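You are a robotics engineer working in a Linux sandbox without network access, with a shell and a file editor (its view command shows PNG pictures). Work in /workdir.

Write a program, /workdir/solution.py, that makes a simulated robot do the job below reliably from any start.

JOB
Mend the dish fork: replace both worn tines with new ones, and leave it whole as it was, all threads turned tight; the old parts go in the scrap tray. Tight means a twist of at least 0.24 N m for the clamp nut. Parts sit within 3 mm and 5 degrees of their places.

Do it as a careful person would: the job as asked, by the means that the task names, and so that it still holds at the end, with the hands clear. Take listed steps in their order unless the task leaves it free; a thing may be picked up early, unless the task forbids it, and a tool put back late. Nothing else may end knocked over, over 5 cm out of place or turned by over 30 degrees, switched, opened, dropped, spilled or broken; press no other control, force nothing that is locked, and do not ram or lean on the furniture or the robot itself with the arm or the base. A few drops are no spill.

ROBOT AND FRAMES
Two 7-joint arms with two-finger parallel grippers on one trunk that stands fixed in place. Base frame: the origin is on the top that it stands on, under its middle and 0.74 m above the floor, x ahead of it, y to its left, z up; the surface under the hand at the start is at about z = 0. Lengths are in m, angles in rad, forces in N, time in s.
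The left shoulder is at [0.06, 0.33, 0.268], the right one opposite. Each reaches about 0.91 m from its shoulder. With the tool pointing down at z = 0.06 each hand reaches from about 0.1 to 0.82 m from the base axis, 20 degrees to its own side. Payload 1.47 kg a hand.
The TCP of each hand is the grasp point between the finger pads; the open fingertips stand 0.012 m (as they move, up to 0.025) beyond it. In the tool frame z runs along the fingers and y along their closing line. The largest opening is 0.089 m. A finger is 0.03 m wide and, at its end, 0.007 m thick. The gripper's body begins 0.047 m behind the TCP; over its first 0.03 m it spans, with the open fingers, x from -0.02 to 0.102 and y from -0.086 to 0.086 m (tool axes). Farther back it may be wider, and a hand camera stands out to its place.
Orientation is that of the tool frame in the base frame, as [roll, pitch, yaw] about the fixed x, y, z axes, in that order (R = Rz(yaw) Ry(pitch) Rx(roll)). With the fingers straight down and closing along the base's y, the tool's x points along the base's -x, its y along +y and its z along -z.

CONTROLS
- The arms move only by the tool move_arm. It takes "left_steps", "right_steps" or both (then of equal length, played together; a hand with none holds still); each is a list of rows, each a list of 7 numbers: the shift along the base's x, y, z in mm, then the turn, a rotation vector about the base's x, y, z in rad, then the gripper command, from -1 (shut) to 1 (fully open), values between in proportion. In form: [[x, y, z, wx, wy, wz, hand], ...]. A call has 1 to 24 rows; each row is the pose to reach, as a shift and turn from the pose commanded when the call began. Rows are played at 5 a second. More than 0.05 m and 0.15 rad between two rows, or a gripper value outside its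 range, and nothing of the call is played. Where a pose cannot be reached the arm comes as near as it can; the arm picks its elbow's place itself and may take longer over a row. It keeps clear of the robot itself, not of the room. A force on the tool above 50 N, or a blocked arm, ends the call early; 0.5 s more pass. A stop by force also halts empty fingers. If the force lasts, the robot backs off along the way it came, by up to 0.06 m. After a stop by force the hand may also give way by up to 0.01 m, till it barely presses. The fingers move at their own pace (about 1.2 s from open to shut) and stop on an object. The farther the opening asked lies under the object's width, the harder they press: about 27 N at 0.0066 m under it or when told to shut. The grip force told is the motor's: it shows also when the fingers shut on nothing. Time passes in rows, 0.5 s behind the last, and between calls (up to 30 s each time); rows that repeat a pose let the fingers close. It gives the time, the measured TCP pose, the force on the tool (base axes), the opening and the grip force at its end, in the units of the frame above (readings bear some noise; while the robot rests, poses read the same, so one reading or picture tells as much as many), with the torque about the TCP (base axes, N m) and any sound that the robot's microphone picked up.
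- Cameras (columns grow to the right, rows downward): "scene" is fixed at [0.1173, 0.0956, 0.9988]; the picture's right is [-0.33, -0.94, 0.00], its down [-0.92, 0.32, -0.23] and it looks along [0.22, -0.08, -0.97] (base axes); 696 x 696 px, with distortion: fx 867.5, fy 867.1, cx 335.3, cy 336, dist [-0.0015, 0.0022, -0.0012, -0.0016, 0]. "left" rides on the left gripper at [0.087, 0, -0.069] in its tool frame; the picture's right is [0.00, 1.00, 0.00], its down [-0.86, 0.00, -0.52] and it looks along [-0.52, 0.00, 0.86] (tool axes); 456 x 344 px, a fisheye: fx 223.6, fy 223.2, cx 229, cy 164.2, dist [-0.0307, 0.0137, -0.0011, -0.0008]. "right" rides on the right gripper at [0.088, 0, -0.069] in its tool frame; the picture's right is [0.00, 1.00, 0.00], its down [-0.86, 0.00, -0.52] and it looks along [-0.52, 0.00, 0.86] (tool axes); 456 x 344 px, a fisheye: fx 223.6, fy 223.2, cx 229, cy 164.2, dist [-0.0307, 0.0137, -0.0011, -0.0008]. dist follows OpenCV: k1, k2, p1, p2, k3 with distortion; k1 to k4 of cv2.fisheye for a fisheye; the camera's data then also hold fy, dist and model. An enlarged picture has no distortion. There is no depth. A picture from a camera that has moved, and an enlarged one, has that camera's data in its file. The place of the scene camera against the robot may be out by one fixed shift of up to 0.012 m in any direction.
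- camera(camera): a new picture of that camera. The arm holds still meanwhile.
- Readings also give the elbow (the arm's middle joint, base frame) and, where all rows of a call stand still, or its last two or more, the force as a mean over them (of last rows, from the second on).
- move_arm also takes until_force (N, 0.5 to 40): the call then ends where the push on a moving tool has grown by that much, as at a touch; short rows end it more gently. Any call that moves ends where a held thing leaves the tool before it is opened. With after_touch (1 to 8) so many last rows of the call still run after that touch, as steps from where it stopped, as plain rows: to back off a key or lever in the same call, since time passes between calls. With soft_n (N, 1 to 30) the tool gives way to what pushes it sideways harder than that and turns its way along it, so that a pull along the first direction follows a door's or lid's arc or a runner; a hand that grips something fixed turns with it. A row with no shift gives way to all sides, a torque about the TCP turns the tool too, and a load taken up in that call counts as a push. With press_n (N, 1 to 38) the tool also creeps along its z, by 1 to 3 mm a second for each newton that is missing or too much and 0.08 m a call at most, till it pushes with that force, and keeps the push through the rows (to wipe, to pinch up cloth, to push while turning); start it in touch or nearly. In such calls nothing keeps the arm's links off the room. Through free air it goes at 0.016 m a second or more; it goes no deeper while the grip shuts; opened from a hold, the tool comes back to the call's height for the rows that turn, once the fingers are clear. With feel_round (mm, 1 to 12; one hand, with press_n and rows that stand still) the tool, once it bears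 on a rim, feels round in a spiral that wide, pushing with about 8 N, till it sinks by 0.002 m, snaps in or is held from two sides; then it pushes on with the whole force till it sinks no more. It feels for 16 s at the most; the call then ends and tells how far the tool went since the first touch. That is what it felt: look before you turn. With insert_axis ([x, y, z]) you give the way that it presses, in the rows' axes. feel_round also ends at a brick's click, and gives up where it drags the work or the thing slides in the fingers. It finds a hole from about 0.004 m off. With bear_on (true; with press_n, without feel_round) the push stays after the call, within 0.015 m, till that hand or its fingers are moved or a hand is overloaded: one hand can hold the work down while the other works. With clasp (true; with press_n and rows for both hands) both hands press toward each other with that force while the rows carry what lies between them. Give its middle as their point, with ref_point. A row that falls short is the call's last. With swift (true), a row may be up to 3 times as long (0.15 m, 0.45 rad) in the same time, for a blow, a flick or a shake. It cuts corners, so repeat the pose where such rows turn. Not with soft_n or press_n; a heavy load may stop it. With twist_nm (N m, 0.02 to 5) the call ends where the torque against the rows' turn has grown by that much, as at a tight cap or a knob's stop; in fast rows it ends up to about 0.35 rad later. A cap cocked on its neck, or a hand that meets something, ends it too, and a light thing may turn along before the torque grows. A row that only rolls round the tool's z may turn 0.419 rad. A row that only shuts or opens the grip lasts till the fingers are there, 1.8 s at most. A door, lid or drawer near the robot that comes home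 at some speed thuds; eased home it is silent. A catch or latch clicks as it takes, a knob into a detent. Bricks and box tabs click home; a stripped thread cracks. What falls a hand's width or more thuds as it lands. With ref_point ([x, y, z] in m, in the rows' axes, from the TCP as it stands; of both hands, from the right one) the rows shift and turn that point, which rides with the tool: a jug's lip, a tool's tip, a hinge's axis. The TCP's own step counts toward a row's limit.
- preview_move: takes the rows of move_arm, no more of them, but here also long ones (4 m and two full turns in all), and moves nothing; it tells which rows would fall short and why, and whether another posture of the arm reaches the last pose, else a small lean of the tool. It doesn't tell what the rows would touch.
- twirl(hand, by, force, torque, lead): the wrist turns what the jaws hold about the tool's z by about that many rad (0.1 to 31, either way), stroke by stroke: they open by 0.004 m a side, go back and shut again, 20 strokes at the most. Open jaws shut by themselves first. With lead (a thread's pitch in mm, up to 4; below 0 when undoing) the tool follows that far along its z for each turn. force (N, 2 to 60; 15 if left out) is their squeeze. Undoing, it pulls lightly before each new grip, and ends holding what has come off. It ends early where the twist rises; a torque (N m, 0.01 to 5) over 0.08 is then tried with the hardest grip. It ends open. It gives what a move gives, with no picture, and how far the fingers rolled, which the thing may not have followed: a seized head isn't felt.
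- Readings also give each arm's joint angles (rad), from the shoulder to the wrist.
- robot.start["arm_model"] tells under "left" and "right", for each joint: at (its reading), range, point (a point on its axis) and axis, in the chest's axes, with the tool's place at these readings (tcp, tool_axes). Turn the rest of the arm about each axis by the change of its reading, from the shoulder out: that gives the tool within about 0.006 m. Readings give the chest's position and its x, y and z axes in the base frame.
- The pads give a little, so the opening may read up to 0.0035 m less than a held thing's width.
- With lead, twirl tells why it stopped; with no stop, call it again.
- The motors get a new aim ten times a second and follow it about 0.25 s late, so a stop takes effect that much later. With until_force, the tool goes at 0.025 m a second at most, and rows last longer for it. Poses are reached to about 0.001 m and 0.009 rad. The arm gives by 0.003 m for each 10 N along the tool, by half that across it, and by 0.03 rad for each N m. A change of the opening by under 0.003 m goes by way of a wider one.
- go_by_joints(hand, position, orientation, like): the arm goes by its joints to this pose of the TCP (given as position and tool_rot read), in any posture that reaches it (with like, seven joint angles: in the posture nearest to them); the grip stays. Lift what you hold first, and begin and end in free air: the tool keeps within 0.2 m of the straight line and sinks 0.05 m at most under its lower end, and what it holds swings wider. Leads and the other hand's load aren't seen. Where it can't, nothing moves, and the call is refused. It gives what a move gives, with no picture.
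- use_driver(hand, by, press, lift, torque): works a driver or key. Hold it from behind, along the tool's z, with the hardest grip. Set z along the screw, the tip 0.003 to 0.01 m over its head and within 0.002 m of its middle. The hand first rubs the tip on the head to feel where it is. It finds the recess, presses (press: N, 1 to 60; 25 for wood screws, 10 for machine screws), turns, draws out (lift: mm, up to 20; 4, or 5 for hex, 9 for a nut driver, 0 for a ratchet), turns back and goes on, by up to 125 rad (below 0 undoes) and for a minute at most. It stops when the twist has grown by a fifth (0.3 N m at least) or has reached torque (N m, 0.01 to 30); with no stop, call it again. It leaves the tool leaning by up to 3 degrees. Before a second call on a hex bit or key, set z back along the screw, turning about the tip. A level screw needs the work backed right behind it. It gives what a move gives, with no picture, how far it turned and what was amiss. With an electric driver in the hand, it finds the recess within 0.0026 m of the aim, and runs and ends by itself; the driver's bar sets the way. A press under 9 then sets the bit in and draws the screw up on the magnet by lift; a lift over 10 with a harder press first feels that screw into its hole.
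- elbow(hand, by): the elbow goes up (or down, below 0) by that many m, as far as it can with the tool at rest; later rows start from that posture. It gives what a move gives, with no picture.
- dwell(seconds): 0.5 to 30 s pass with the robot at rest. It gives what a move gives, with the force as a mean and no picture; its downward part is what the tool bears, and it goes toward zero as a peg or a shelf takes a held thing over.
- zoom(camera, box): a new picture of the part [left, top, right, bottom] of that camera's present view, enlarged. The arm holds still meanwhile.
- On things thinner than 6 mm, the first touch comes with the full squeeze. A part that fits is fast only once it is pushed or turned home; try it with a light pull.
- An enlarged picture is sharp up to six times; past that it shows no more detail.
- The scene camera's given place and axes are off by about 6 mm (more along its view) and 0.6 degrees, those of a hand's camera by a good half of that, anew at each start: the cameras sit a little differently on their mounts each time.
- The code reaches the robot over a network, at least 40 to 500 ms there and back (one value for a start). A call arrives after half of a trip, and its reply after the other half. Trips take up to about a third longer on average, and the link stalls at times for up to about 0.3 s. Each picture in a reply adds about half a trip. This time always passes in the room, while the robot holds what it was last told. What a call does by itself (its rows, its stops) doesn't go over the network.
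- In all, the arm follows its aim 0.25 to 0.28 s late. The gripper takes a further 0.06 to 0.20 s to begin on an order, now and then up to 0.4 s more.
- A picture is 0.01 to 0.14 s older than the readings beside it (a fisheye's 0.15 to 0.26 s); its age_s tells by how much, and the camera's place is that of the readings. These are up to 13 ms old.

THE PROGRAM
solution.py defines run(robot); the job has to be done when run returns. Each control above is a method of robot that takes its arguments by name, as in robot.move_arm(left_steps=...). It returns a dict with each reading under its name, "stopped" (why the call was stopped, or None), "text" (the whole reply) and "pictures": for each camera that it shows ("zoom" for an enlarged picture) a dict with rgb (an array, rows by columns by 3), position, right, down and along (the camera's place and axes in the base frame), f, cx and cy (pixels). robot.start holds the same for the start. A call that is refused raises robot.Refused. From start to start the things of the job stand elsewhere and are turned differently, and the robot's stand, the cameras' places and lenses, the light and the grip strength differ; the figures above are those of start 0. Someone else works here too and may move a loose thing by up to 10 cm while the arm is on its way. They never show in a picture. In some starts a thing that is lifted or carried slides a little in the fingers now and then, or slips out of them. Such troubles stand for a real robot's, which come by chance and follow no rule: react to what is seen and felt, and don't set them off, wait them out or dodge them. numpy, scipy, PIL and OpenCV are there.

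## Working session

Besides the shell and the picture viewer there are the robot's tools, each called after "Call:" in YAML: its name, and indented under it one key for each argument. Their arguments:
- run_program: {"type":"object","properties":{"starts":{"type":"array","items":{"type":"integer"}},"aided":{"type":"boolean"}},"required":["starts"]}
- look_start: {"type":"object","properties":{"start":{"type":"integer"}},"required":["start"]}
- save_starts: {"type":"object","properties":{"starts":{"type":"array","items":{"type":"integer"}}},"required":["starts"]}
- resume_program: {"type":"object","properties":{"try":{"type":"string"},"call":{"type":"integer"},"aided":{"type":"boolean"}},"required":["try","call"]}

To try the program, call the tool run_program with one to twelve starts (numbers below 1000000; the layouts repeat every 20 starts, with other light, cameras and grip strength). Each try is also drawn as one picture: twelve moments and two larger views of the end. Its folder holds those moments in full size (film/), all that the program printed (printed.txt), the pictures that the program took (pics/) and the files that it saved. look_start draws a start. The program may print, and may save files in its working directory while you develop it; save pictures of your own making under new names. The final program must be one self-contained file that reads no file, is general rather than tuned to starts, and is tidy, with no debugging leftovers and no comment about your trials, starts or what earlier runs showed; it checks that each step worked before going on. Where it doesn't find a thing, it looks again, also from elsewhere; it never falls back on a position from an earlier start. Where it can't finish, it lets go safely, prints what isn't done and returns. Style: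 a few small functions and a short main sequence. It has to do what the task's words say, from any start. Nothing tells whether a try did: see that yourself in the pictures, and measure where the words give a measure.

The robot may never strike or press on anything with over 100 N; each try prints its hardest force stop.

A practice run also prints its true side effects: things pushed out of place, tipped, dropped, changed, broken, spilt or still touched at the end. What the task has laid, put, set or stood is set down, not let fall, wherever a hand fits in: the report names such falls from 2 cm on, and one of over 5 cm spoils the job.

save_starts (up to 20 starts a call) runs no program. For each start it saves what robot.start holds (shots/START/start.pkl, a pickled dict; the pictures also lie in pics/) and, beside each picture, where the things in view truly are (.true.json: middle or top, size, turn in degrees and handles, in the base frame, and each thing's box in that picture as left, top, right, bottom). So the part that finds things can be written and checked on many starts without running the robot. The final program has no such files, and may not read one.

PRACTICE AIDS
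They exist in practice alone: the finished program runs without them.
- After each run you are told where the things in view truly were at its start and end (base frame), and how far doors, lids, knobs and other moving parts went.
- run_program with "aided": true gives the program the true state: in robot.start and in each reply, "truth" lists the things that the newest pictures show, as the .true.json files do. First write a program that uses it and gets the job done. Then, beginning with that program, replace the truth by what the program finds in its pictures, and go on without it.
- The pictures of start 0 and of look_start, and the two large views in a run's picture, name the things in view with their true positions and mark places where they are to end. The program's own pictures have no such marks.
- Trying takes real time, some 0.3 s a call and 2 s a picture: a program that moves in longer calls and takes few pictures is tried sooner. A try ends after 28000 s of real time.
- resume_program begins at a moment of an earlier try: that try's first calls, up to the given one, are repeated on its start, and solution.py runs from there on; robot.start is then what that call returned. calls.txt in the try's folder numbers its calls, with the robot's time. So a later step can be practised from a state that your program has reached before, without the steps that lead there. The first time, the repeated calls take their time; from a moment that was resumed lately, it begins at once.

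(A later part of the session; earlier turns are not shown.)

View /workdir/tmp/scenes0.png

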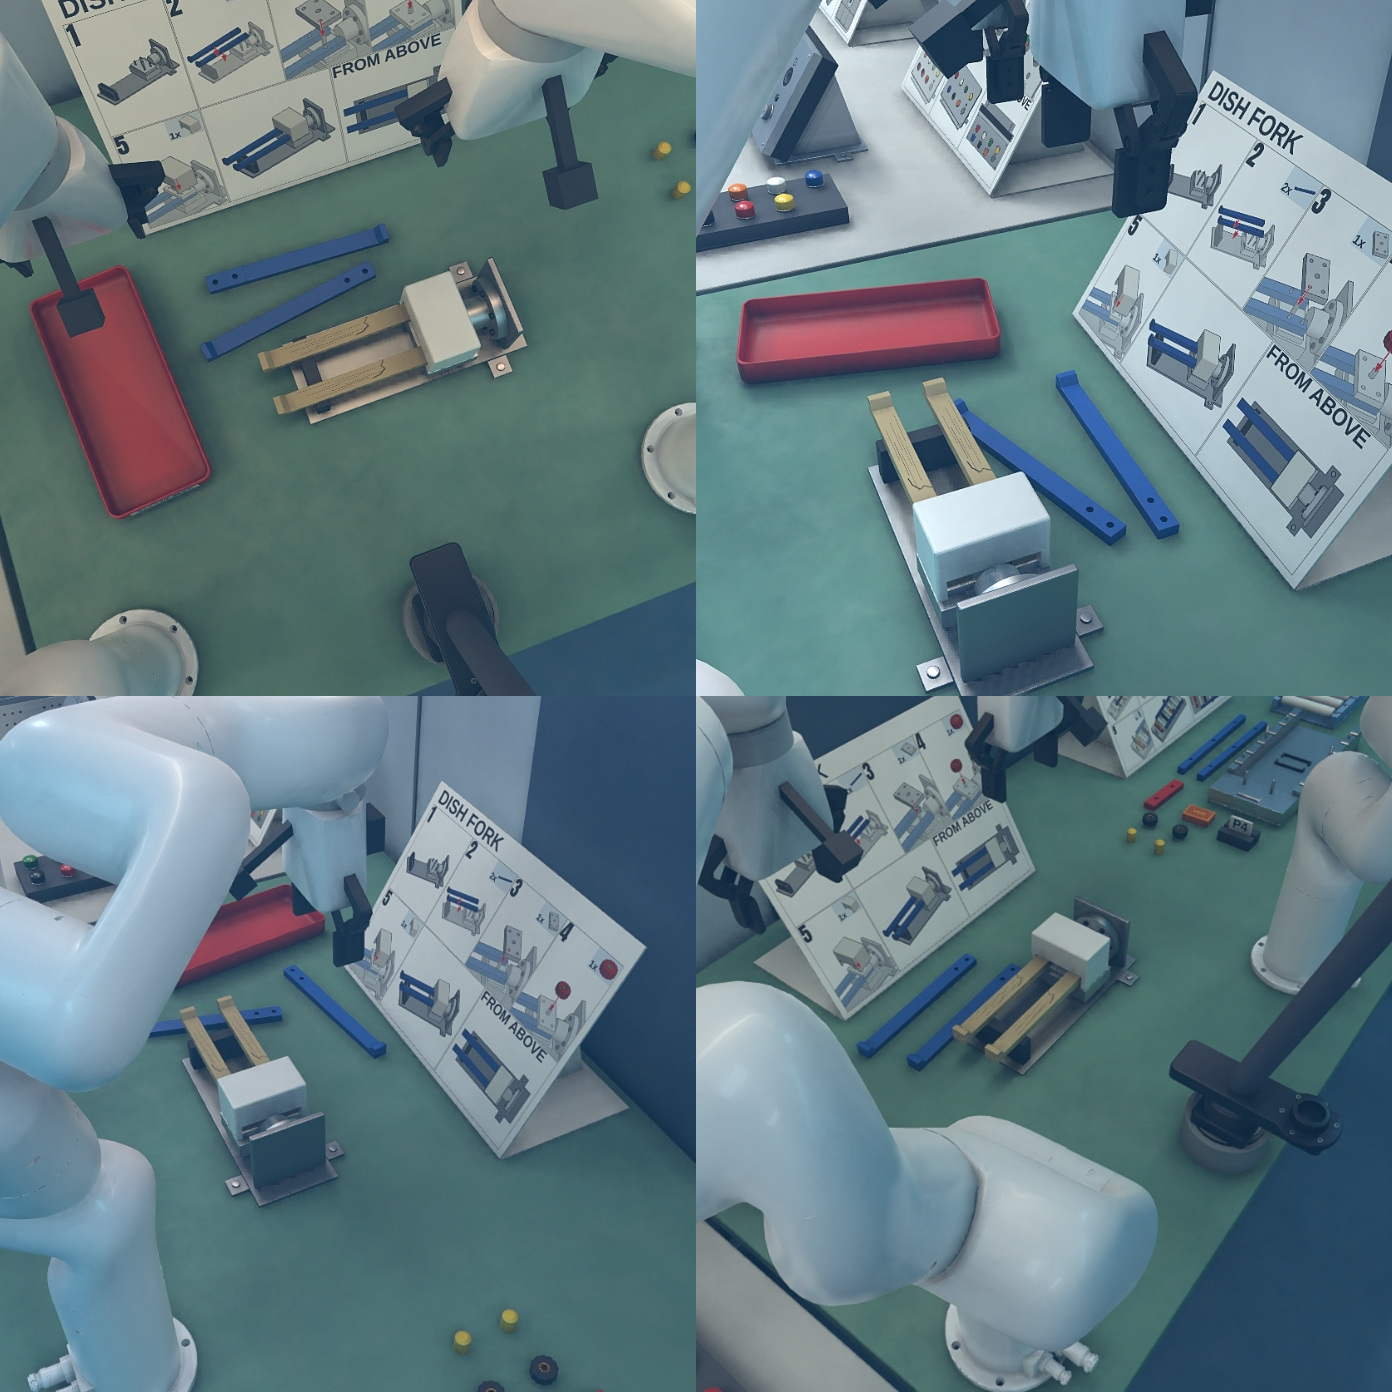

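View /workdir/tmp/scenes4.png

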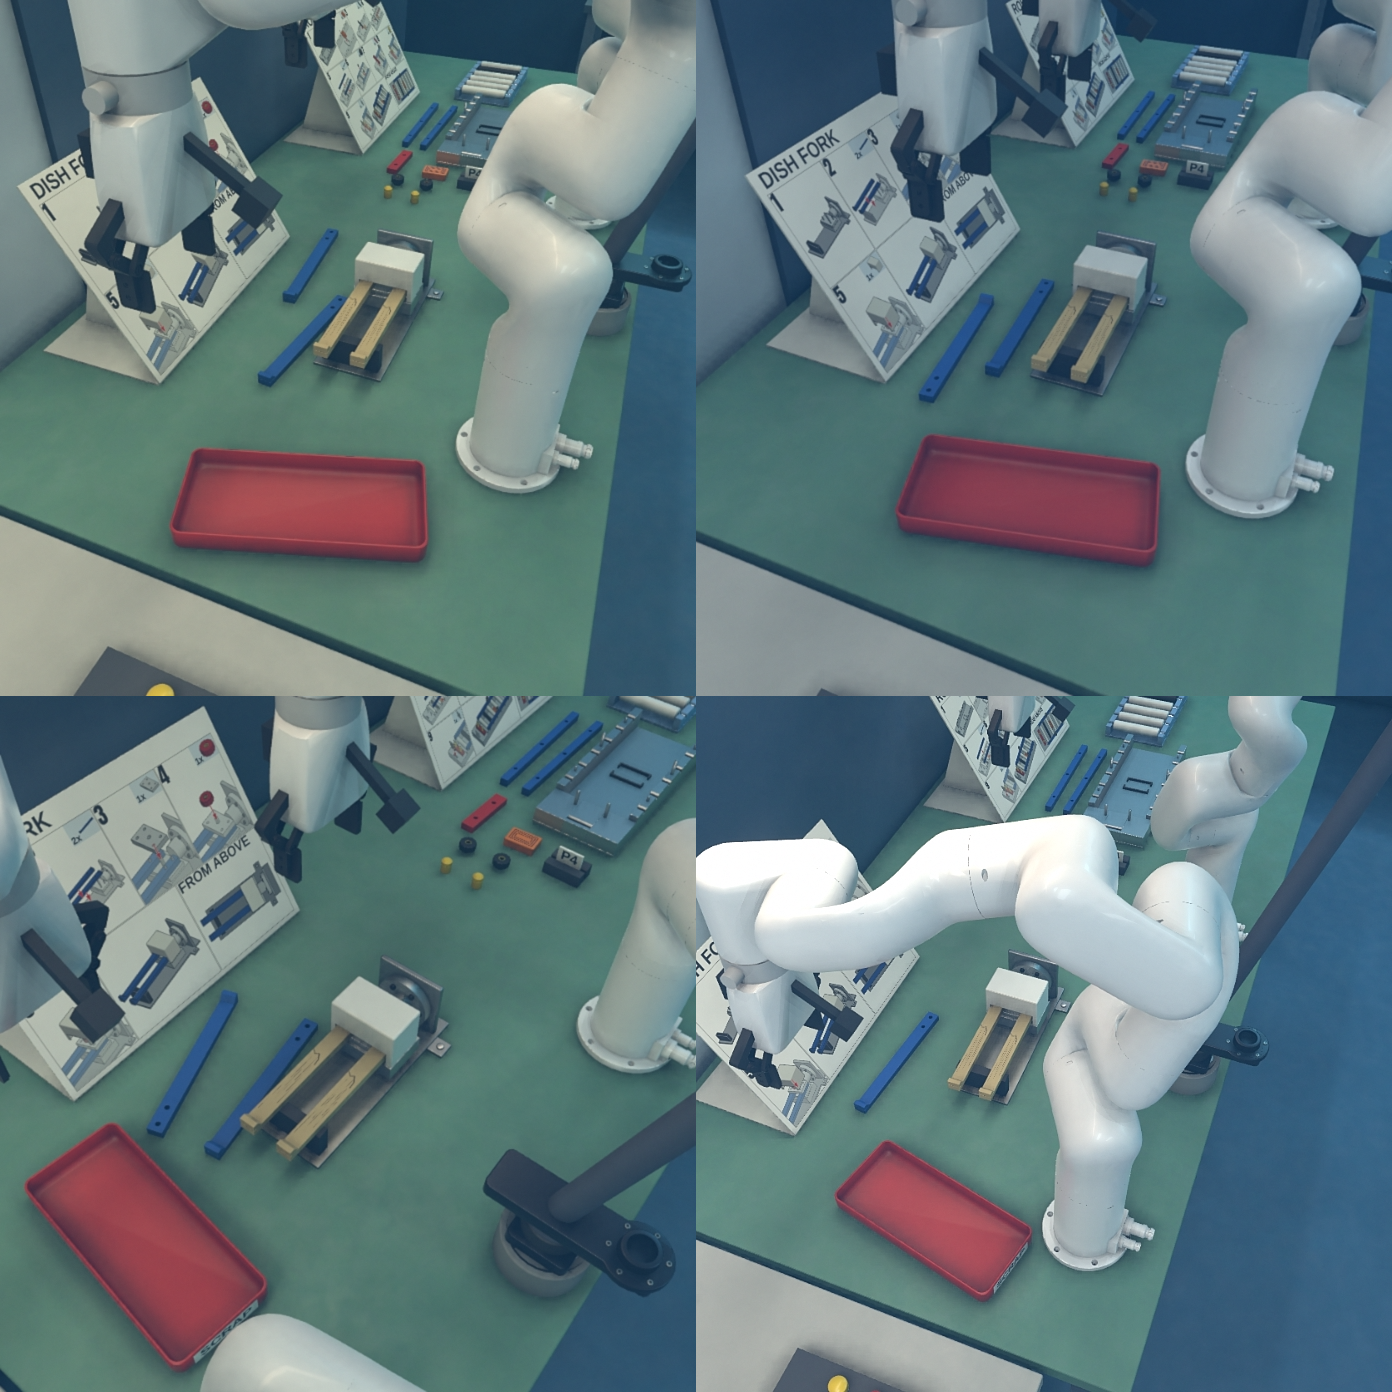

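View /workdir/tmp/scenes8.png

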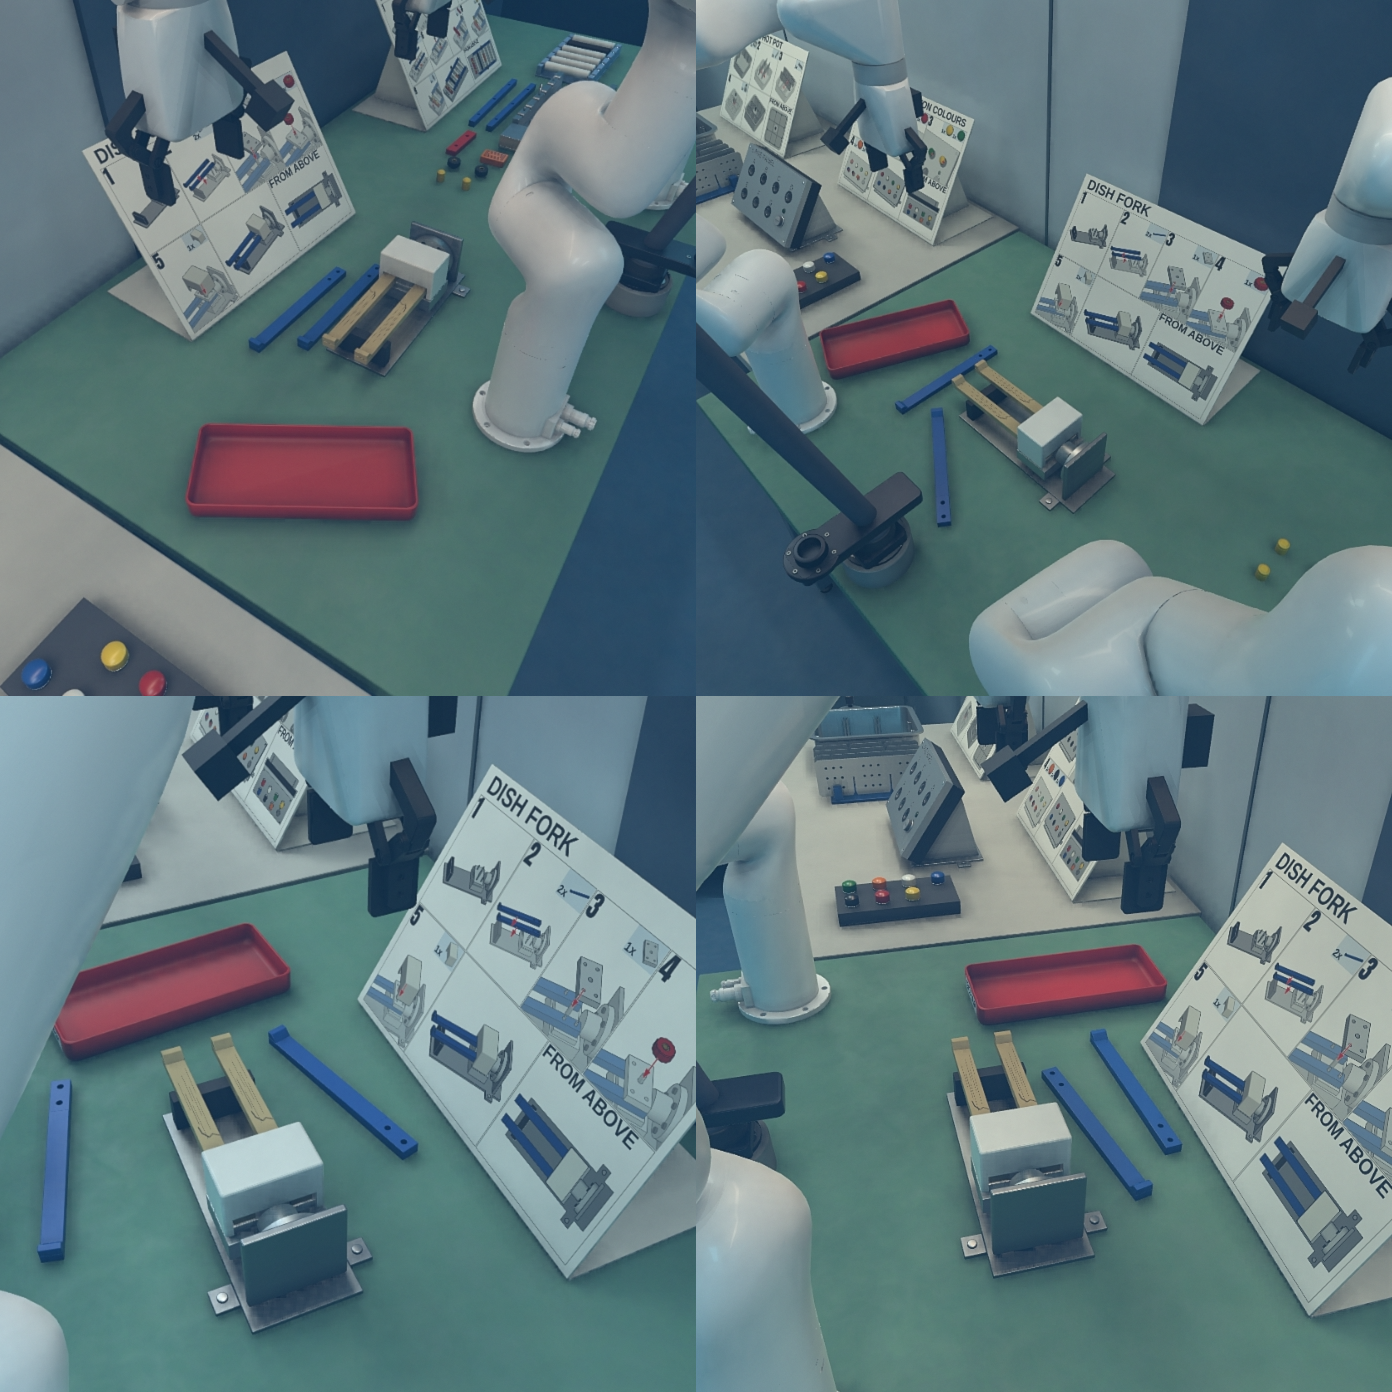

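```bash
cd /workdir; cat > solution.py <<'EOF'
import cv2
def run(robot):
    for i,b in enumerate([[380,70,696,400],[380,230,696,590],[520,220,696,400],[450,130,600,280],[375,210,495,350],[150,370,430,696]]):
        r=robot.zoom(camera='scene',box=b)
        p=r['pictures']['zoom']
        print(p['rgb'].shape,{k:v for k,v in p.items() if k!='rgb'}, r['text'])
    r=robot.zoom(camera='right',box=[150,20,300,150])
    p=r['pictures']['zoom']
    print(p['rgb'].shape,{k:v for k,v in p.items() if k!='rgb'}, r['text'])
    print(robot.start.get('truth'))
EOF
```

```text
(no output)
```

Call:
run_program:
  starts: [1]
  aided: true

```text
start 1: the program ran to its end; ended at 1 s after 7 calls; force stops 0; side effects: none; picture: runs/002_start1/film.png
truly, at the start (base frame, m): new tine middle [0.381, 0.01, 0.009], turned -70.0 degrees; new tine middle [0.463, 0.004, 0.009], turned -91.0 degrees; fork hood middle [0.296, -0.1, 0.065], turned -90.0 degrees; worn tine middle [0.27, -0.011, 0.053], turned -90.0 degrees; worn tine middle [0.322, -0.011, 0.053], turned -90.0 degrees; scrap tray top [0.303, 0.266, 0.004], turned -103.0 degrees; scrap tray middle [0.303, 0.266, 0.015], turned -103.0 degrees; leaflet middle [0.619, 0.011, 0.133], turned -90.0 degrees
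truly, at the end (base frame, m): new tine middle [0.381, 0.01, 0.009], turned -70.0 degrees; new tine middle [0.463, 0.004, 0.009], turned -91.0 degrees; fork hood middle [0.296, -0.1, 0.065], turned -90.0 degrees; worn tine middle [0.27, -0.011, 0.053], turned -90.0 degrees; worn tine middle [0.322, -0.011, 0.053], turned -90.0 degrees; scrap tray top [0.303, 0.266, 0.004], turned -103.0 degrees; scrap tray middle [0.303, 0.266, 0.015], turned -103.0 degrees; leaflet middle [0.619, 0.011, 0.133], turned -90.0 degrees
array([ 0.9173, -0.3983,  0.    ]), 'down': array([-0.2342, -0.5394, -0.8088]), 'along': array([ 0.3221,  0.7419, -0.5881]), 'f': 3697.7, 'cx': -703.8, 'cy': 447.7, 'age_s': 0.053} 3.86 times; it has an f, cx and cy of its own
(696, 696, 3) {'position': array([ 0.1404, -0.5811,  0.6321]), 'right': array([ 0.9173, -0.3983,  0.    ]), 'down': array([-0.2342, -0.5394, -0.8088]), 'along': array([ 0.3221,  0.7419, -0.5881]), 'f': 4438.9, 'cx': -531.9, 'cy': 954.9, 'age_s': 0.049} 4.63 times; it has an f, cx and cy of its own
(696, 696, 3) {'position': array([ 0.1404, -0.5811,  0.6321]), 'right': array([ 0.9173, -0.3983,  0.    ]), 'down': array([-0.2342, -0.5394, -0.8088]), 'along': array([ 0.3221,  0.7419, -0.5881]), 'f': 4760.5, 'cx': -147.8, 'cy': 626.1, 'age_s': 0.023} 4.97 times; it has an f, cx and cy of its own
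(696, 696, 3) {'position': array([ 0.1404, -0.5811,  0.6321]), 'right': array([ 0.9173, -0.3983,  0.    ]), 'down': array([-0.2342, -0.5394, -0.8088]), 'along': array([ 0.3221,  0.7419, -0.5881]), 'f': 2040.4, 'cx': 443.8, 'cy': -72.6, 'age_s': 0.023} 2.13 times; it has an f, cx and cy of its own
(456, 456, 3) {'position': array([ 0.2886, -0.1149,  0.4416]), 'right': array([-9.0e-04,  1.0e+00,  1.8e-03]), 'down': array([ 8.562e-01, -2.000e-04,  5.166e-01]), 'along': array([ 0.5166,  0.002 , -0.8562]), 'f': 544.0, 'cx': 241.2, 'cy': 465.9, 'age_s': 0.201} 2.43 times; it has an f, cx and cy of its own
[{'name': 'new tine', 'centre': [0.381, 0.01, 0.009], 'size': [0.222, 0.02, 0.017], 'yaw': -70.0, 'tilt': 0, 'foot_top_z': [0.0, 0.017]}, {'name': 'new tine', 'centre': [0.463, 0.004, 0.009], 'size': [0.222, 0.02, 0.017], 'yaw': -91.0, 'tilt': 0, 'foot_top_z': [0.0, 0.017]}, {'name': 'fork hood', 'centre': [0.296, -0.1, 0.065], 'size': [0.055, 0.091, 0.056], 'yaw': -90.0, 'tilt': 0, 'foot_top_z': [0.037, 0.093]}, {'name': 'worn tine', 'centre': [0.27, -0.011, 0.053], 'size': [0.222, 0.02, 0.017], 'yaw': -90.0, 'tilt': 0, 'foot_top_z': [0.045, 0.062]}, {'name': 'worn tine', 'centre': [0.322, -0.011, 0.053], 'size': [0.222, 0.02, 0.017], 'yaw': -90.0, 'tilt': 0, 'foot_top_z': [0.045, 0.062]}, {'name': 'scrap tray', 'top': [0.303, 0.266, 0.004], 'size': [0.112, 0.262], 'yaw': -103.0}, {'name': 'scrap tray', 'centre': [0.303, 0.266, 0.015], 'size': [0.12, 0.27, 0.03], 'yaw': -103.0, 'tilt': 0, 'foot_top_z': [0.0, 0.03]}, {'name': 'leaflet', 'centre': [0.619, 0.011, 0.133], 'size': [0.42, 0.193, 0.265], 'yaw': -90.0, 'tilt': 0, 'foot_top_z': [0.0, 0.265]}]
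```

```bash
cd /workdir; ls -R runs/002_start1; cat runs/002_start1/calls.txt
```

```text
runs/002_start1:
calls.txt
film
film.png
pics
printed.txt
solution.py

runs/002_start1/film:
00_0s.png
01_0s.png
02_0s.png
03_0s.png
04_0s.png
05_0s.png
06_1s.png
07_1s.png
08_1s.png
09_1s.png
10_1s.png
11_1s.png

runs/002_start1/pics:
000_left.json
000_left.png
000_right.json
000_right.png
000_scene.json
000_scene.png
001_zoom.json
001_zoom.png
002_zoom.json
002_zoom.png
003_zoom.json
003_zoom.png
004_zoom.json
004_zoom.png
005_zoom.json
005_zoom.png
006_zoom.json
006_zoom.png
007_zoom.json
007_zoom.png
1 0.1 s zoom
2 0.2 s zoom
3 0.4 s zoom
4 0.5 s zoom
5 0.6 s zoom
6 0.9 s zoom
7 1.1 s zoom
```

```bash
cd /workdir; python3 -c "
import cv2,numpy as np
ims=[cv2.imread(f'runs/002_start1/pics/00{i}_zoom.png') for i in (3,4,5,6)]
ims=[cv2.resize(i,(696,696)) for i in ims]
cv2.imwrite('tmp/a.png',np.vstack([np.hstack(ims[:2]),np.hstack(ims[2:])]))"
```

```text
(no output)
```

View /workdir/tmp/a.png

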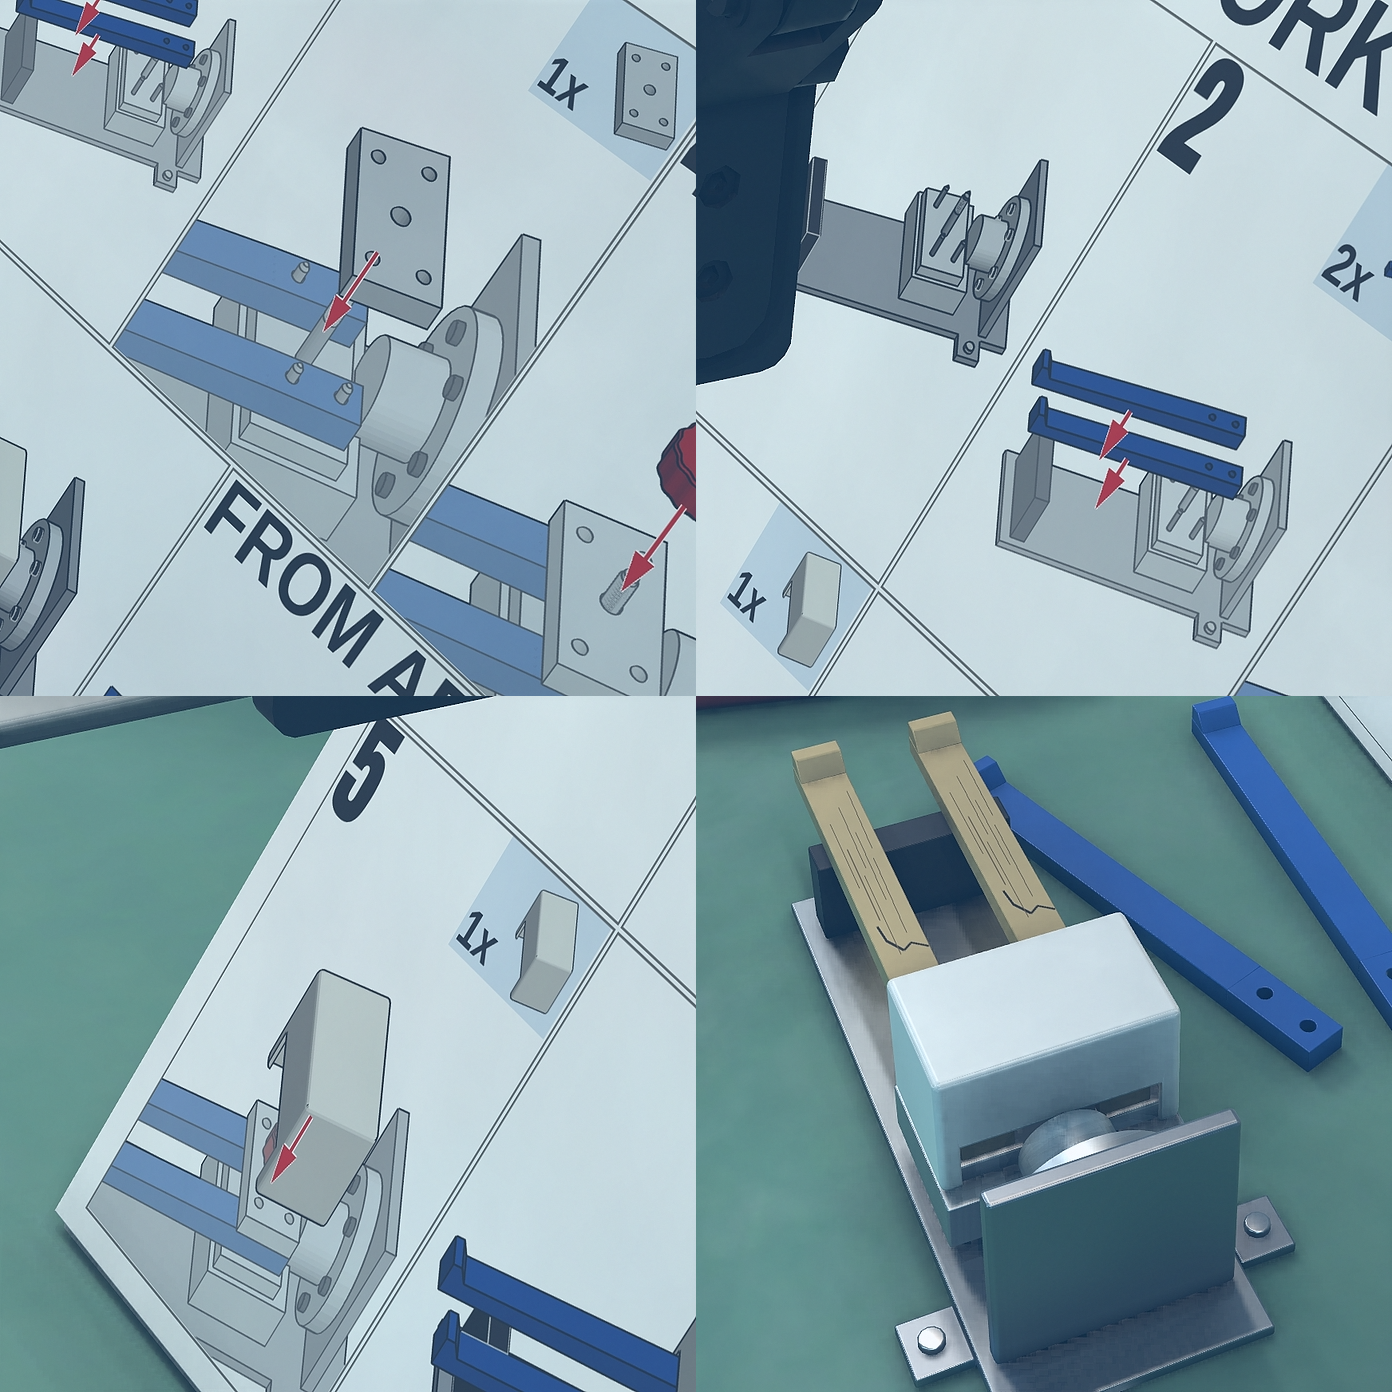

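```bash
cd /workdir; mkdir -p dev; cat > dev/lib0.py <<'EOF'
import numpy as np, cv2, time, pickle
from scipy.spatial.transform import Rotation as Rot
np.set_printoptions(precision=4, suppress=True, linewidth=160)
def down(yaw, tilt=0.0):
    return Rot.from_euler('z', yaw) * Rot.from_matrix(np.diag([-1., 1, -1])) * Rot.from_euler('y', tilt)
class Hand:
    def __init__(s, robot, side):
        s.robot, s.side = robot, side
        s.take(robot.start); s.grip = s.opening/0.0445-1
    def take(s, r):
        k = s.side+'_'
        if k+'position' in r:
            s.r = r
            s.p = np.array(r[k+'position']); s.R = Rot.from_euler('xyz', r[k+'tool_rot'])
            s.opening = r[k+'opening']; s.F=np.array(r[k+'contact_force']); s.T=np.array(r[k+'torque']); s.q=np.array(r[k+'joint angles'])
        return r
    def rows(s, rows, **kw):
        return s.take(s.robot.move_arm(**{s.side+'_steps': [[float(v) for v in row] for row in rows]}, **kw))
    def go(s, p=None, R=None, opening=None, step=0.04, hold=1, **kw):
        if opening is not None: s.grip = opening/0.0445-1
        s.grip=float(np.clip(s.grip,-1,1))
        d = np.zeros(3) if p is None else np.array(p)-s.p
        w = np.zeros(3) if R is None else (R*s.R.inv()).as_rotvec()
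        n = max(1, int(np.ceil(max(np.linalg.norm(d)/step, np.linalg.norm(w)/0.14))))
        rows = [[*(d*1000*i/n), *(w*i/n), s.grip] for i in range(1, n+1)]
        rows += [rows[-1]]*min(hold,24-n)
        return s.rows(rows, **kw)
    def tell(s, tag=''):
        print(tag, 't',s.r['t'],'p', s.p, 'rv', (s.R*down(0).inv()).as_rotvec(), 'open', s.opening, 'gf', s.r[s.side+'_grasp_force'], 'F', s.F, 'T', s.T, 'q', s.q, 'stop', s.r['stopped'], list(s.r.get('pictures',{})))
def project_fish(pic, P):
    d=np.array(P)-pic['position']; x,y,z=d@pic['right'],d@pic['down'],d@pic['along']
    r=np.hypot(x,y); th=np.arctan2(r,z); k=pic['dist']; td=th*(1+k[0]*th**2+k[1]*th**4+k[2]*th**6+k[3]*th**8)
    return np.array([pic['cx']+pic['f']*td*x/max(r,1e-9), pic['cy']+pic['fy']*td*y/max(r,1e-9)])
def zoom_at(robot, h, P, half):
    pic=robot.camera(camera=h.side)['pictures'][h.side]
    u,v=project_fish(pic,P)
    return robot.zoom(camera=h.side, box=[int(u-half),int(v-half),int(u+half),int(v+half)])['pictures']['zoom']
def aim(target, dist, yaw, tilt=0.0):
    R=down(yaw,tilt); cam=np.array([0.087,0,-0.069]); al=np.array([-0.517,0,0.856])
    return np.array(target)-R.apply(cam+al*dist), R
EOF
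cat > dev/e1.py <<'EOF'
def run(robot):
    L=Hand(robot,'left'); Rr=Hand(robot,'right')
    hood=np.array([0.296,-0.1,0.065])
    t=time.time()
    r=Rr.go([0.33,-0.4,0.35]); Rr.tell(); print(r['text']); print(r.keys(), time.time()-t)
    for yaw,tilt in [(0,0),(0,0.54),(-np.pi/2,0.54),(-np.pi/2,0)]:
        p,R=aim(hood,0.25,yaw,tilt)
        t=time.time()
        L.go(p,R); L.tell(f'want {p}'); print(time.time()-t)
        L.go(p,R); L.tell(f'want {p}')
        t=time.time()
        z=zoom_at(robot,L,hood,80); print(time.time()-t, z['f'])
EOF
cat dev/lib0.py dev/e1.py > solution.py
```

```text
(no output)
```

Call:
run_program:
  starts: [0]
  aided: true

```text
start 0: the program ran to its end; ended at 20 s after 17 calls; force stops 0; side effects: none; picture: runs/003_start0/film.png
truly, at the start (base frame, m): new tine middle [0.381, 0.048, 0.009], turned -82.0 degrees; new tine middle [0.437, 0.018, 0.009], turned 87.0 degrees; fork hood middle [0.296, -0.1, 0.065], turned -90.0 degrees; worn tine middle [0.27, -0.011, 0.053], turned -90.0 degrees; worn tine middle [0.322, -0.011, 0.053], turned -90.0 degrees; scrap tray top [0.356, 0.259, 0.004], turned -86.0 degrees; scrap tray middle [0.356, 0.259, 0.015], turned -86.0 degrees; leaflet middle [0.625, -0.03, 0.133], turned -90.0 degrees
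truly, at the end (base frame, m): new tine middle [0.381, 0.048, 0.009], turned -82.0 degrees; new tine middle [0.437, 0.018, 0.009], turned 87.0 degrees; fork hood middle [0.296, -0.1, 0.065], turned -90.0 degrees; worn tine middle [0.27, -0.011, 0.053], turned -90.0 degrees; worn tine middle [0.322, -0.011, 0.053], turned -90.0 degrees; scrap tray top [0.356, 0.259, 0.004], turned -86.0 degrees; stop pin middle [0.361, -0.45, 0.011], turned 90.0 degrees; leaflet middle [0.625, -0.03, 0.133], turned -90.0 degrees; stop pin middle [0.416, -0.45, 0.011], turned 90.0 degrees; thumb nut middle [0.356, -0.51, 0.009], turned 90.0 degrees; thumb nut middle [0.416, -0.51, 0.009], turned 90.0 degrees; number tag middle [0.271, -0.56, 0.024], turned 0.0 degrees; tag holder middle [0.271, -0.56, 0.01], turned -90.0 degrees; scrap tray middle [0.356, 0.259, 0.015], turned -86.0 degrees; tag reader middle [0.356, -0.575, 0.008], turned -86.0 degrees; stop bar middle [0.441, -0.6, 0.006], turned -2.0 degrees
ol's z of: [6.283, -1.222]
chest position: [-0.0, -0.0001, 0.2678]
chest axes: [[1.0, 0.0, 0.0], [0.0, 1.0, 0.0], [0.0, 0.0, 1.0]]
dict_keys(['stopped', 'text', 't', 'left_position', 'left_tool_rot', 'left_contact_force', 'left_torque', 'left_opening', 'left_grasp_force', 'left_joint angles', 'left_elbow', 'right_position', 'right_tool_rot', 'right_contact_force', 'right_torque', 'right_opening', 'right_grasp_force', 'right_joint angles', 'right_elbow', "right joints allow a turn about the tool's z of", 'chest position', 'chest axes', 'truth', 'pictures']) 2.5211806297302246
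want [ 0.2537 -0.1     0.21  ] t 5.5 p [ 0.253  -0.0998  0.2104] rv [0.0006 0.     0.0016] open 0.0888 gf 0.0 F [0.  0.8 0.1] T [ 0.01 -0.02  0.  ] q [ 1.778  0.028 -0.635  2.066  0.019  1.052 -2.005] stop None []
2.810347318649292
want [ 0.2537 -0.1     0.21  ] t 6.6 p [ 0.2541 -0.0999  0.2102] rv [0.0006 0.     0.0016] open 0.0888 gf 0.0 F [-0.2 -0.1  0.5] T [-0.02  0.02 -0.01] q [ 1.777  0.03  -0.635  2.065  0.019  1.052 -2.009] stop None []
4.151140213012695 574.7
want [ 0.3343 -0.1     0.2111] t 9.1 p [ 0.3343 -0.1009  0.2098] rv [-0.003   0.536  -0.0042] open 0.0888 gf 0.2 F [-0.4 -0.5 -0.6] T [ 0.    0.02 -0.04] q [ 1.332  0.525 -0.674  1.508  0.639  1.674 -2.574] stop None []
1.821822166442871
want [ 0.3343 -0.1     0.2111] t 10.2 p [ 0.3345 -0.0999  0.2116] rv [-0.0006  0.544  -0.0031] open 0.0888 gf 0.0 F [0.9 0.7 0.2] T [ 0.   -0.02  0.  ] q [ 1.323  0.529 -0.67   1.497  0.641  1.689 -2.573] stop None []
4.868428468704224 575.6
want [ 0.296  -0.1383  0.2111] t 14.4 p [ 0.2963 -0.1375  0.211 ] rv [ 0.4267  0.4207 -1.5244] open 0.0888 gf 0.0 F [ 0.5 -1.1  0.6] T [ 0.01  0.   -0.01] q [ 0.579  1.11   1.426  1.065 -1.061  2.213 -3.06 ] stop None []
4.469075441360474
want [ 0.296  -0.1383  0.2111] t 15.5 p [ 0.2962 -0.1383  0.2111] rv [ 0.419   0.4254 -1.5261] open 0.0888 gf 0.1 F [ 0.1  0.  -0.9] T [0.   0.01 0.02] q [ 0.581  1.11   1.424  1.058 -1.058  2.211 -3.065] stop None []
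4.410081148147583 574.7
want [ 0.296  -0.0577  0.21  ] t 17.9 p [ 0.2948 -0.058   0.2102] rv [ 0.0028 -0.006  -1.5776] open 0.0888 gf 0.0 F [-0.5  0.2  0.1] T [ 0.01 -0.01  0.  ] q [-0.284  1.229  1.897  2.035 -1.122  1.691 -2.885] stop None []
2.227033853530884
want [ 0.296  -0.0577  0.21  ] t 19.0 p [ 0.2961 -0.0578  0.21  ] rv [-0.0028  0.006  -1.5686] open 0.0888 gf 0.1 F [-0.6  0.  -0.5] T [-0.02 -0.05 -0.02] q [-0.283  1.23   1.894  2.026 -1.115  1.695 -2.883] stop None []
4.063303232192993 575.6
```

```bash
cd /workdir; cat > dev/mont.py <<'EOF'
import sys,cv2,numpy as np
out,cols,size=sys.argv[1],int(sys.argv[2]),int(sys.argv[3])
ims=[]
for f in sys.argv[4:]:
    im=cv2.imread(f); s=size/max(im.shape[:2]); im=cv2.resize(im,None,fx=s,fy=s,interpolation=cv2.INTER_AREA if s<1 else cv2.INTER_CUBIC)
    cv2.putText(im,'/'.join(f.split('/')[-3::2])[-30:],(3,12),0,0.4,(0,255,255),1)
    ims.append(im)
H=max(i.shape[0] for i in ims)
ims=[cv2.copyMakeBorder(i,0,H-i.shape[0],0,size-i.shape[1],0) for i in ims]
while len(ims)%cols: ims.append(ims[0]*0)
cv2.imwrite(out,np.vstack([np.hstack(ims[i:i+cols]) for i in range(0,len(ims),cols)]))
EOF
ls runs/003_start0/pics | grep png; head -30 runs/003_start0/printed.txt; python3 dev/mont.py tmp/a.png 2 600 runs/003_start0/pics/*zoom.png
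```

```text
000_left.png
000_right.png
000_scene.png
005_left.png
006_zoom.png
009_left.png
010_zoom.png
014_left.png
015_zoom.png
019_left.png
020_zoom.png
 t 2.4 p [ 0.3297 -0.4005  0.3486] rv [0.0006 0.     0.0006] open 0.0887 gf 0.1 F [-0.3  0.5  0.4] T [-0.01  0.   -0.02] q [ 0.763 -0.911 -0.588  2.246 -0.457  1.7   -2.831] stop None []
t: 2.4
left_position: [0.4153, 0.2048, 0.316]
left_tool_rot: [3.141, 0.0, -3.14]
left_contact_force: [-0.2, 0.3, -0.4]
left_torque: [0.02, 0.0, 0.03]
left_opening: 0.0888
left_grasp_force: 0.2
left_joint angles: [1.471, -0.613, -0.855, 2.114, -0.452, 1.47, -2.375]
left_elbow: [0.0854, 0.4738, 0.5274]
right_position: [0.3297, -0.4005, 0.3486]
right_tool_rot: [3.141, 0.0, -3.141]
right_contact_force: [-0.3, 0.5, 0.4]
right_torque: [-0.01, 0.0, -0.02]
right_opening: 0.0887
right_grasp_force: 0.1
right_joint angles: [0.763, -0.911, -0.588, 2.246, -0.457, 1.7, -2.831]
right_elbow: [-0.0687, -0.4927, 0.4866]
right joints allow a turn about the tool's z of: [6.283, -1.222]
chest position: [-0.0, -0.0001, 0.2678]
chest axes: [[1.0, 0.0, 0.0], [0.0, 1.0, 0.0], [0.0, 0.0, 1.0]]
dict_keys(['stopped', 'text', 't', 'left_position', 'left_tool_rot', 'left_contact_force', 'left_torque', 'left_opening', 'left_grasp_force', 'left_joint angles', 'left_elbow', 'right_position', 'right_tool_rot', 'right_contact_force', 'right_torque', 'right_opening', 'right_grasp_force', 'right_joint angles', 'right_elbow', "right joints allow a turn about the tool's z of", 'chest position', 'chest axes', 'truth', 'pictures']) 2.5211806297302246
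want [ 0.2537 -0.1     0.21  ] t 5.5 p [ 0.253  -0.0998  0.2104] rv [0.0006 0.     0.0016] open 0.0888 gf 0.0 F [0.  0.8 0.1] T [ 0.01 -0.02  0.  ] q [ 1.778  0.028 -0.635  2.066  0.019  1.052 -2.005] stop None []
2.810347318649292
want [ 0.2537 -0.1     0.21  ] t 6.6 p [ 0.2541 -0.0999  0.2102] rv [0.0006 0.     0.0016] open 0.0888 gf 0.0 F [-0.2 -0.1  0.5] T [-0.02  0.02 -0.01] q [ 1.777  0.03  -0.635  2.065  0.019  1.052 -2.009] stop None []
4.151140213012695 574.7
want [ 0.3343 -0.1     0.2111] t 9.1 p [ 0.3343 -0.1009  0.2098] rv [-0.003   0.536  -0.0042] open 0.0888 gf 0.2 F [-0.4 -0.5 -0.6] T [ 0.    0.02 -0.04] q [ 1.332  0.525 -0.674  1.508  0.639  1.674 -2.574] stop None []
1.821822166442871
want [ 0.3343 -0.1     0.2111] t 10.2 p [ 0.3345 -0.0999  0.2116] rv [-0.0006  0.544  -0.0031] open 0.0888 gf 0.0 F [0.9 0.7 0.2] T [ 0.   -0.02  0.  ] q [ 1.323  0.529 -0.67   1.497  0.641  1.689 -2.573] stop None []
4.868428468704224 575.6
```

View /workdir/tmp/a.png

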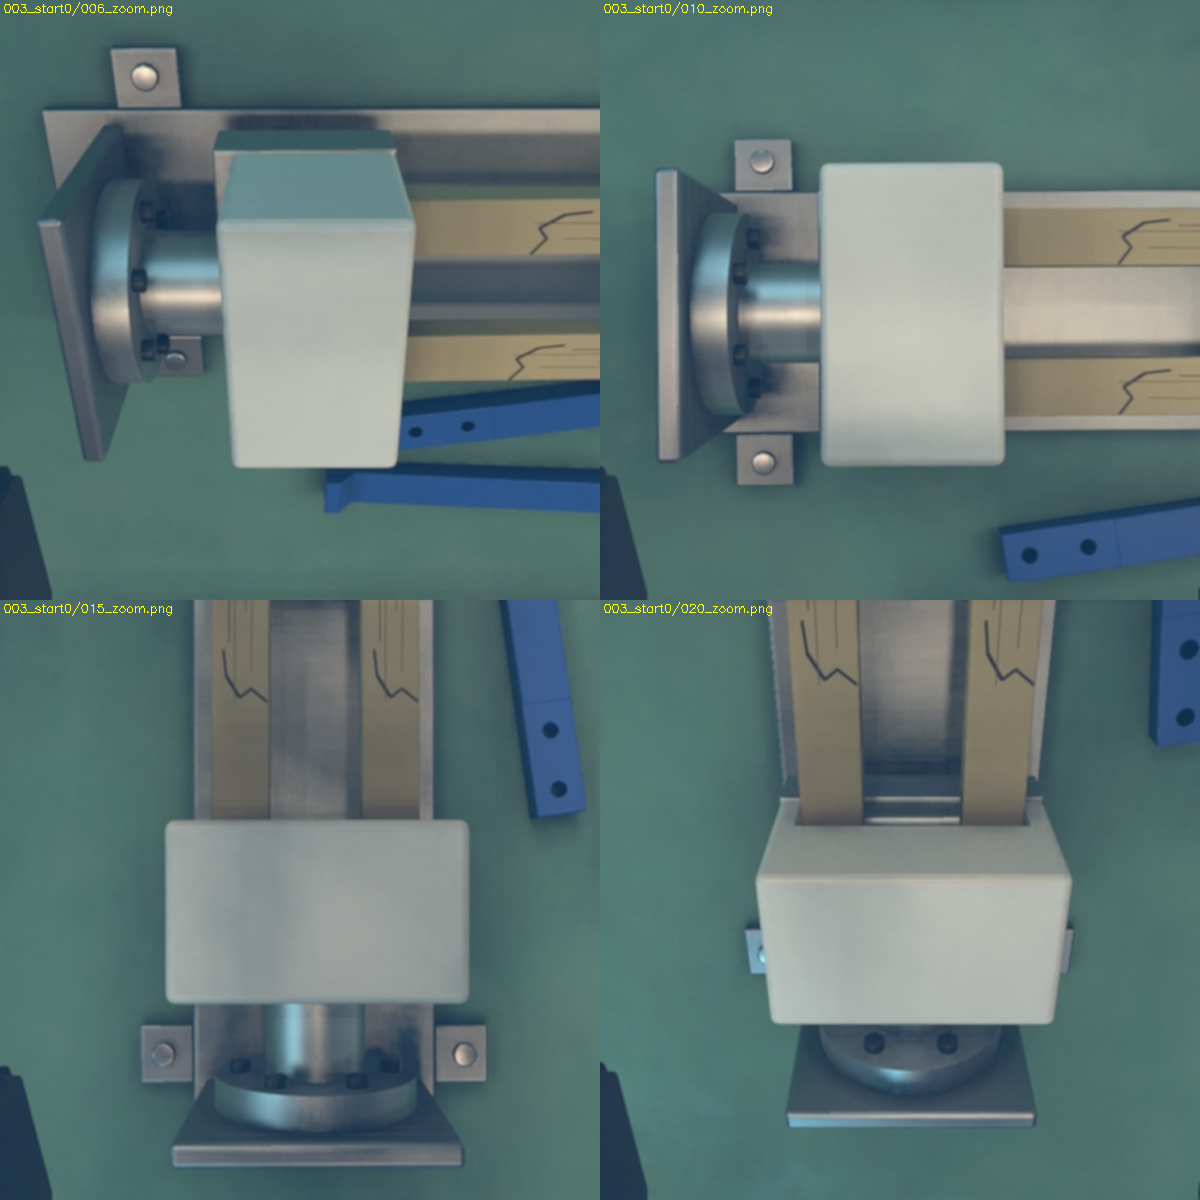

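```bash
cd /workdir; cat > dev/e2.py <<'EOF'
def truth(r,names=('fork hood','clamp nut','clamp plate')):
    for t in r.get('truth',[]):
        if any(n in t['name'] for n in ('fork','clamp','tine')): print('   ',t)
def run(robot):
    L=Hand(robot,'left'); Rr=Hand(robot,'right')
    hood=np.array([0.296,-0.1,0.065])
    Rr.go([0.25,-0.55,0.35]); Rr.tell()
    L.go([0.296,-0.1,0.15],down(0),0.075); L.tell()
    L.go([0.296,-0.1,0.082],down(0),until_force=5); L.tell()
    L.go(opening=0.0); L.tell('grip')
    robot.camera(camera='left')
    for z in (0.085,0.09,0.10,0.16):
        L.go([0.296,-0.1,z],down(0),step=0.01); L.tell('lift')
    robot.camera(camera='left')
    L.go([0.30,-0.27,0.16],down(0)); L.tell()
    L.go([0.30,-0.27,0.06],down(0)); L.tell()
    L.go([0.30,-0.27,0.035],down(0),until_force=3); L.tell('set')
    L.go(opening=0.075); L.tell()
    L.go([0.30,-0.27,0.16],down(0)); L.tell()
    for yaw,tilt in [(0,0),(0,0.54),(np.pi/2,0.2),(np.pi*1.4,0)]:
        p,R=aim(hood,0.2,yaw,tilt)
        if yaw>3: L.go(L.p+[0,0,0.05],down(2.8))
        L.go(p,R,0.089); L.tell(f'want {p}')
        z=zoom_at(robot,L,hood,65)
    truth(L.r)
EOF
cat dev/lib0.py dev/e2.py > solution.py
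```

```text
(no output)
```

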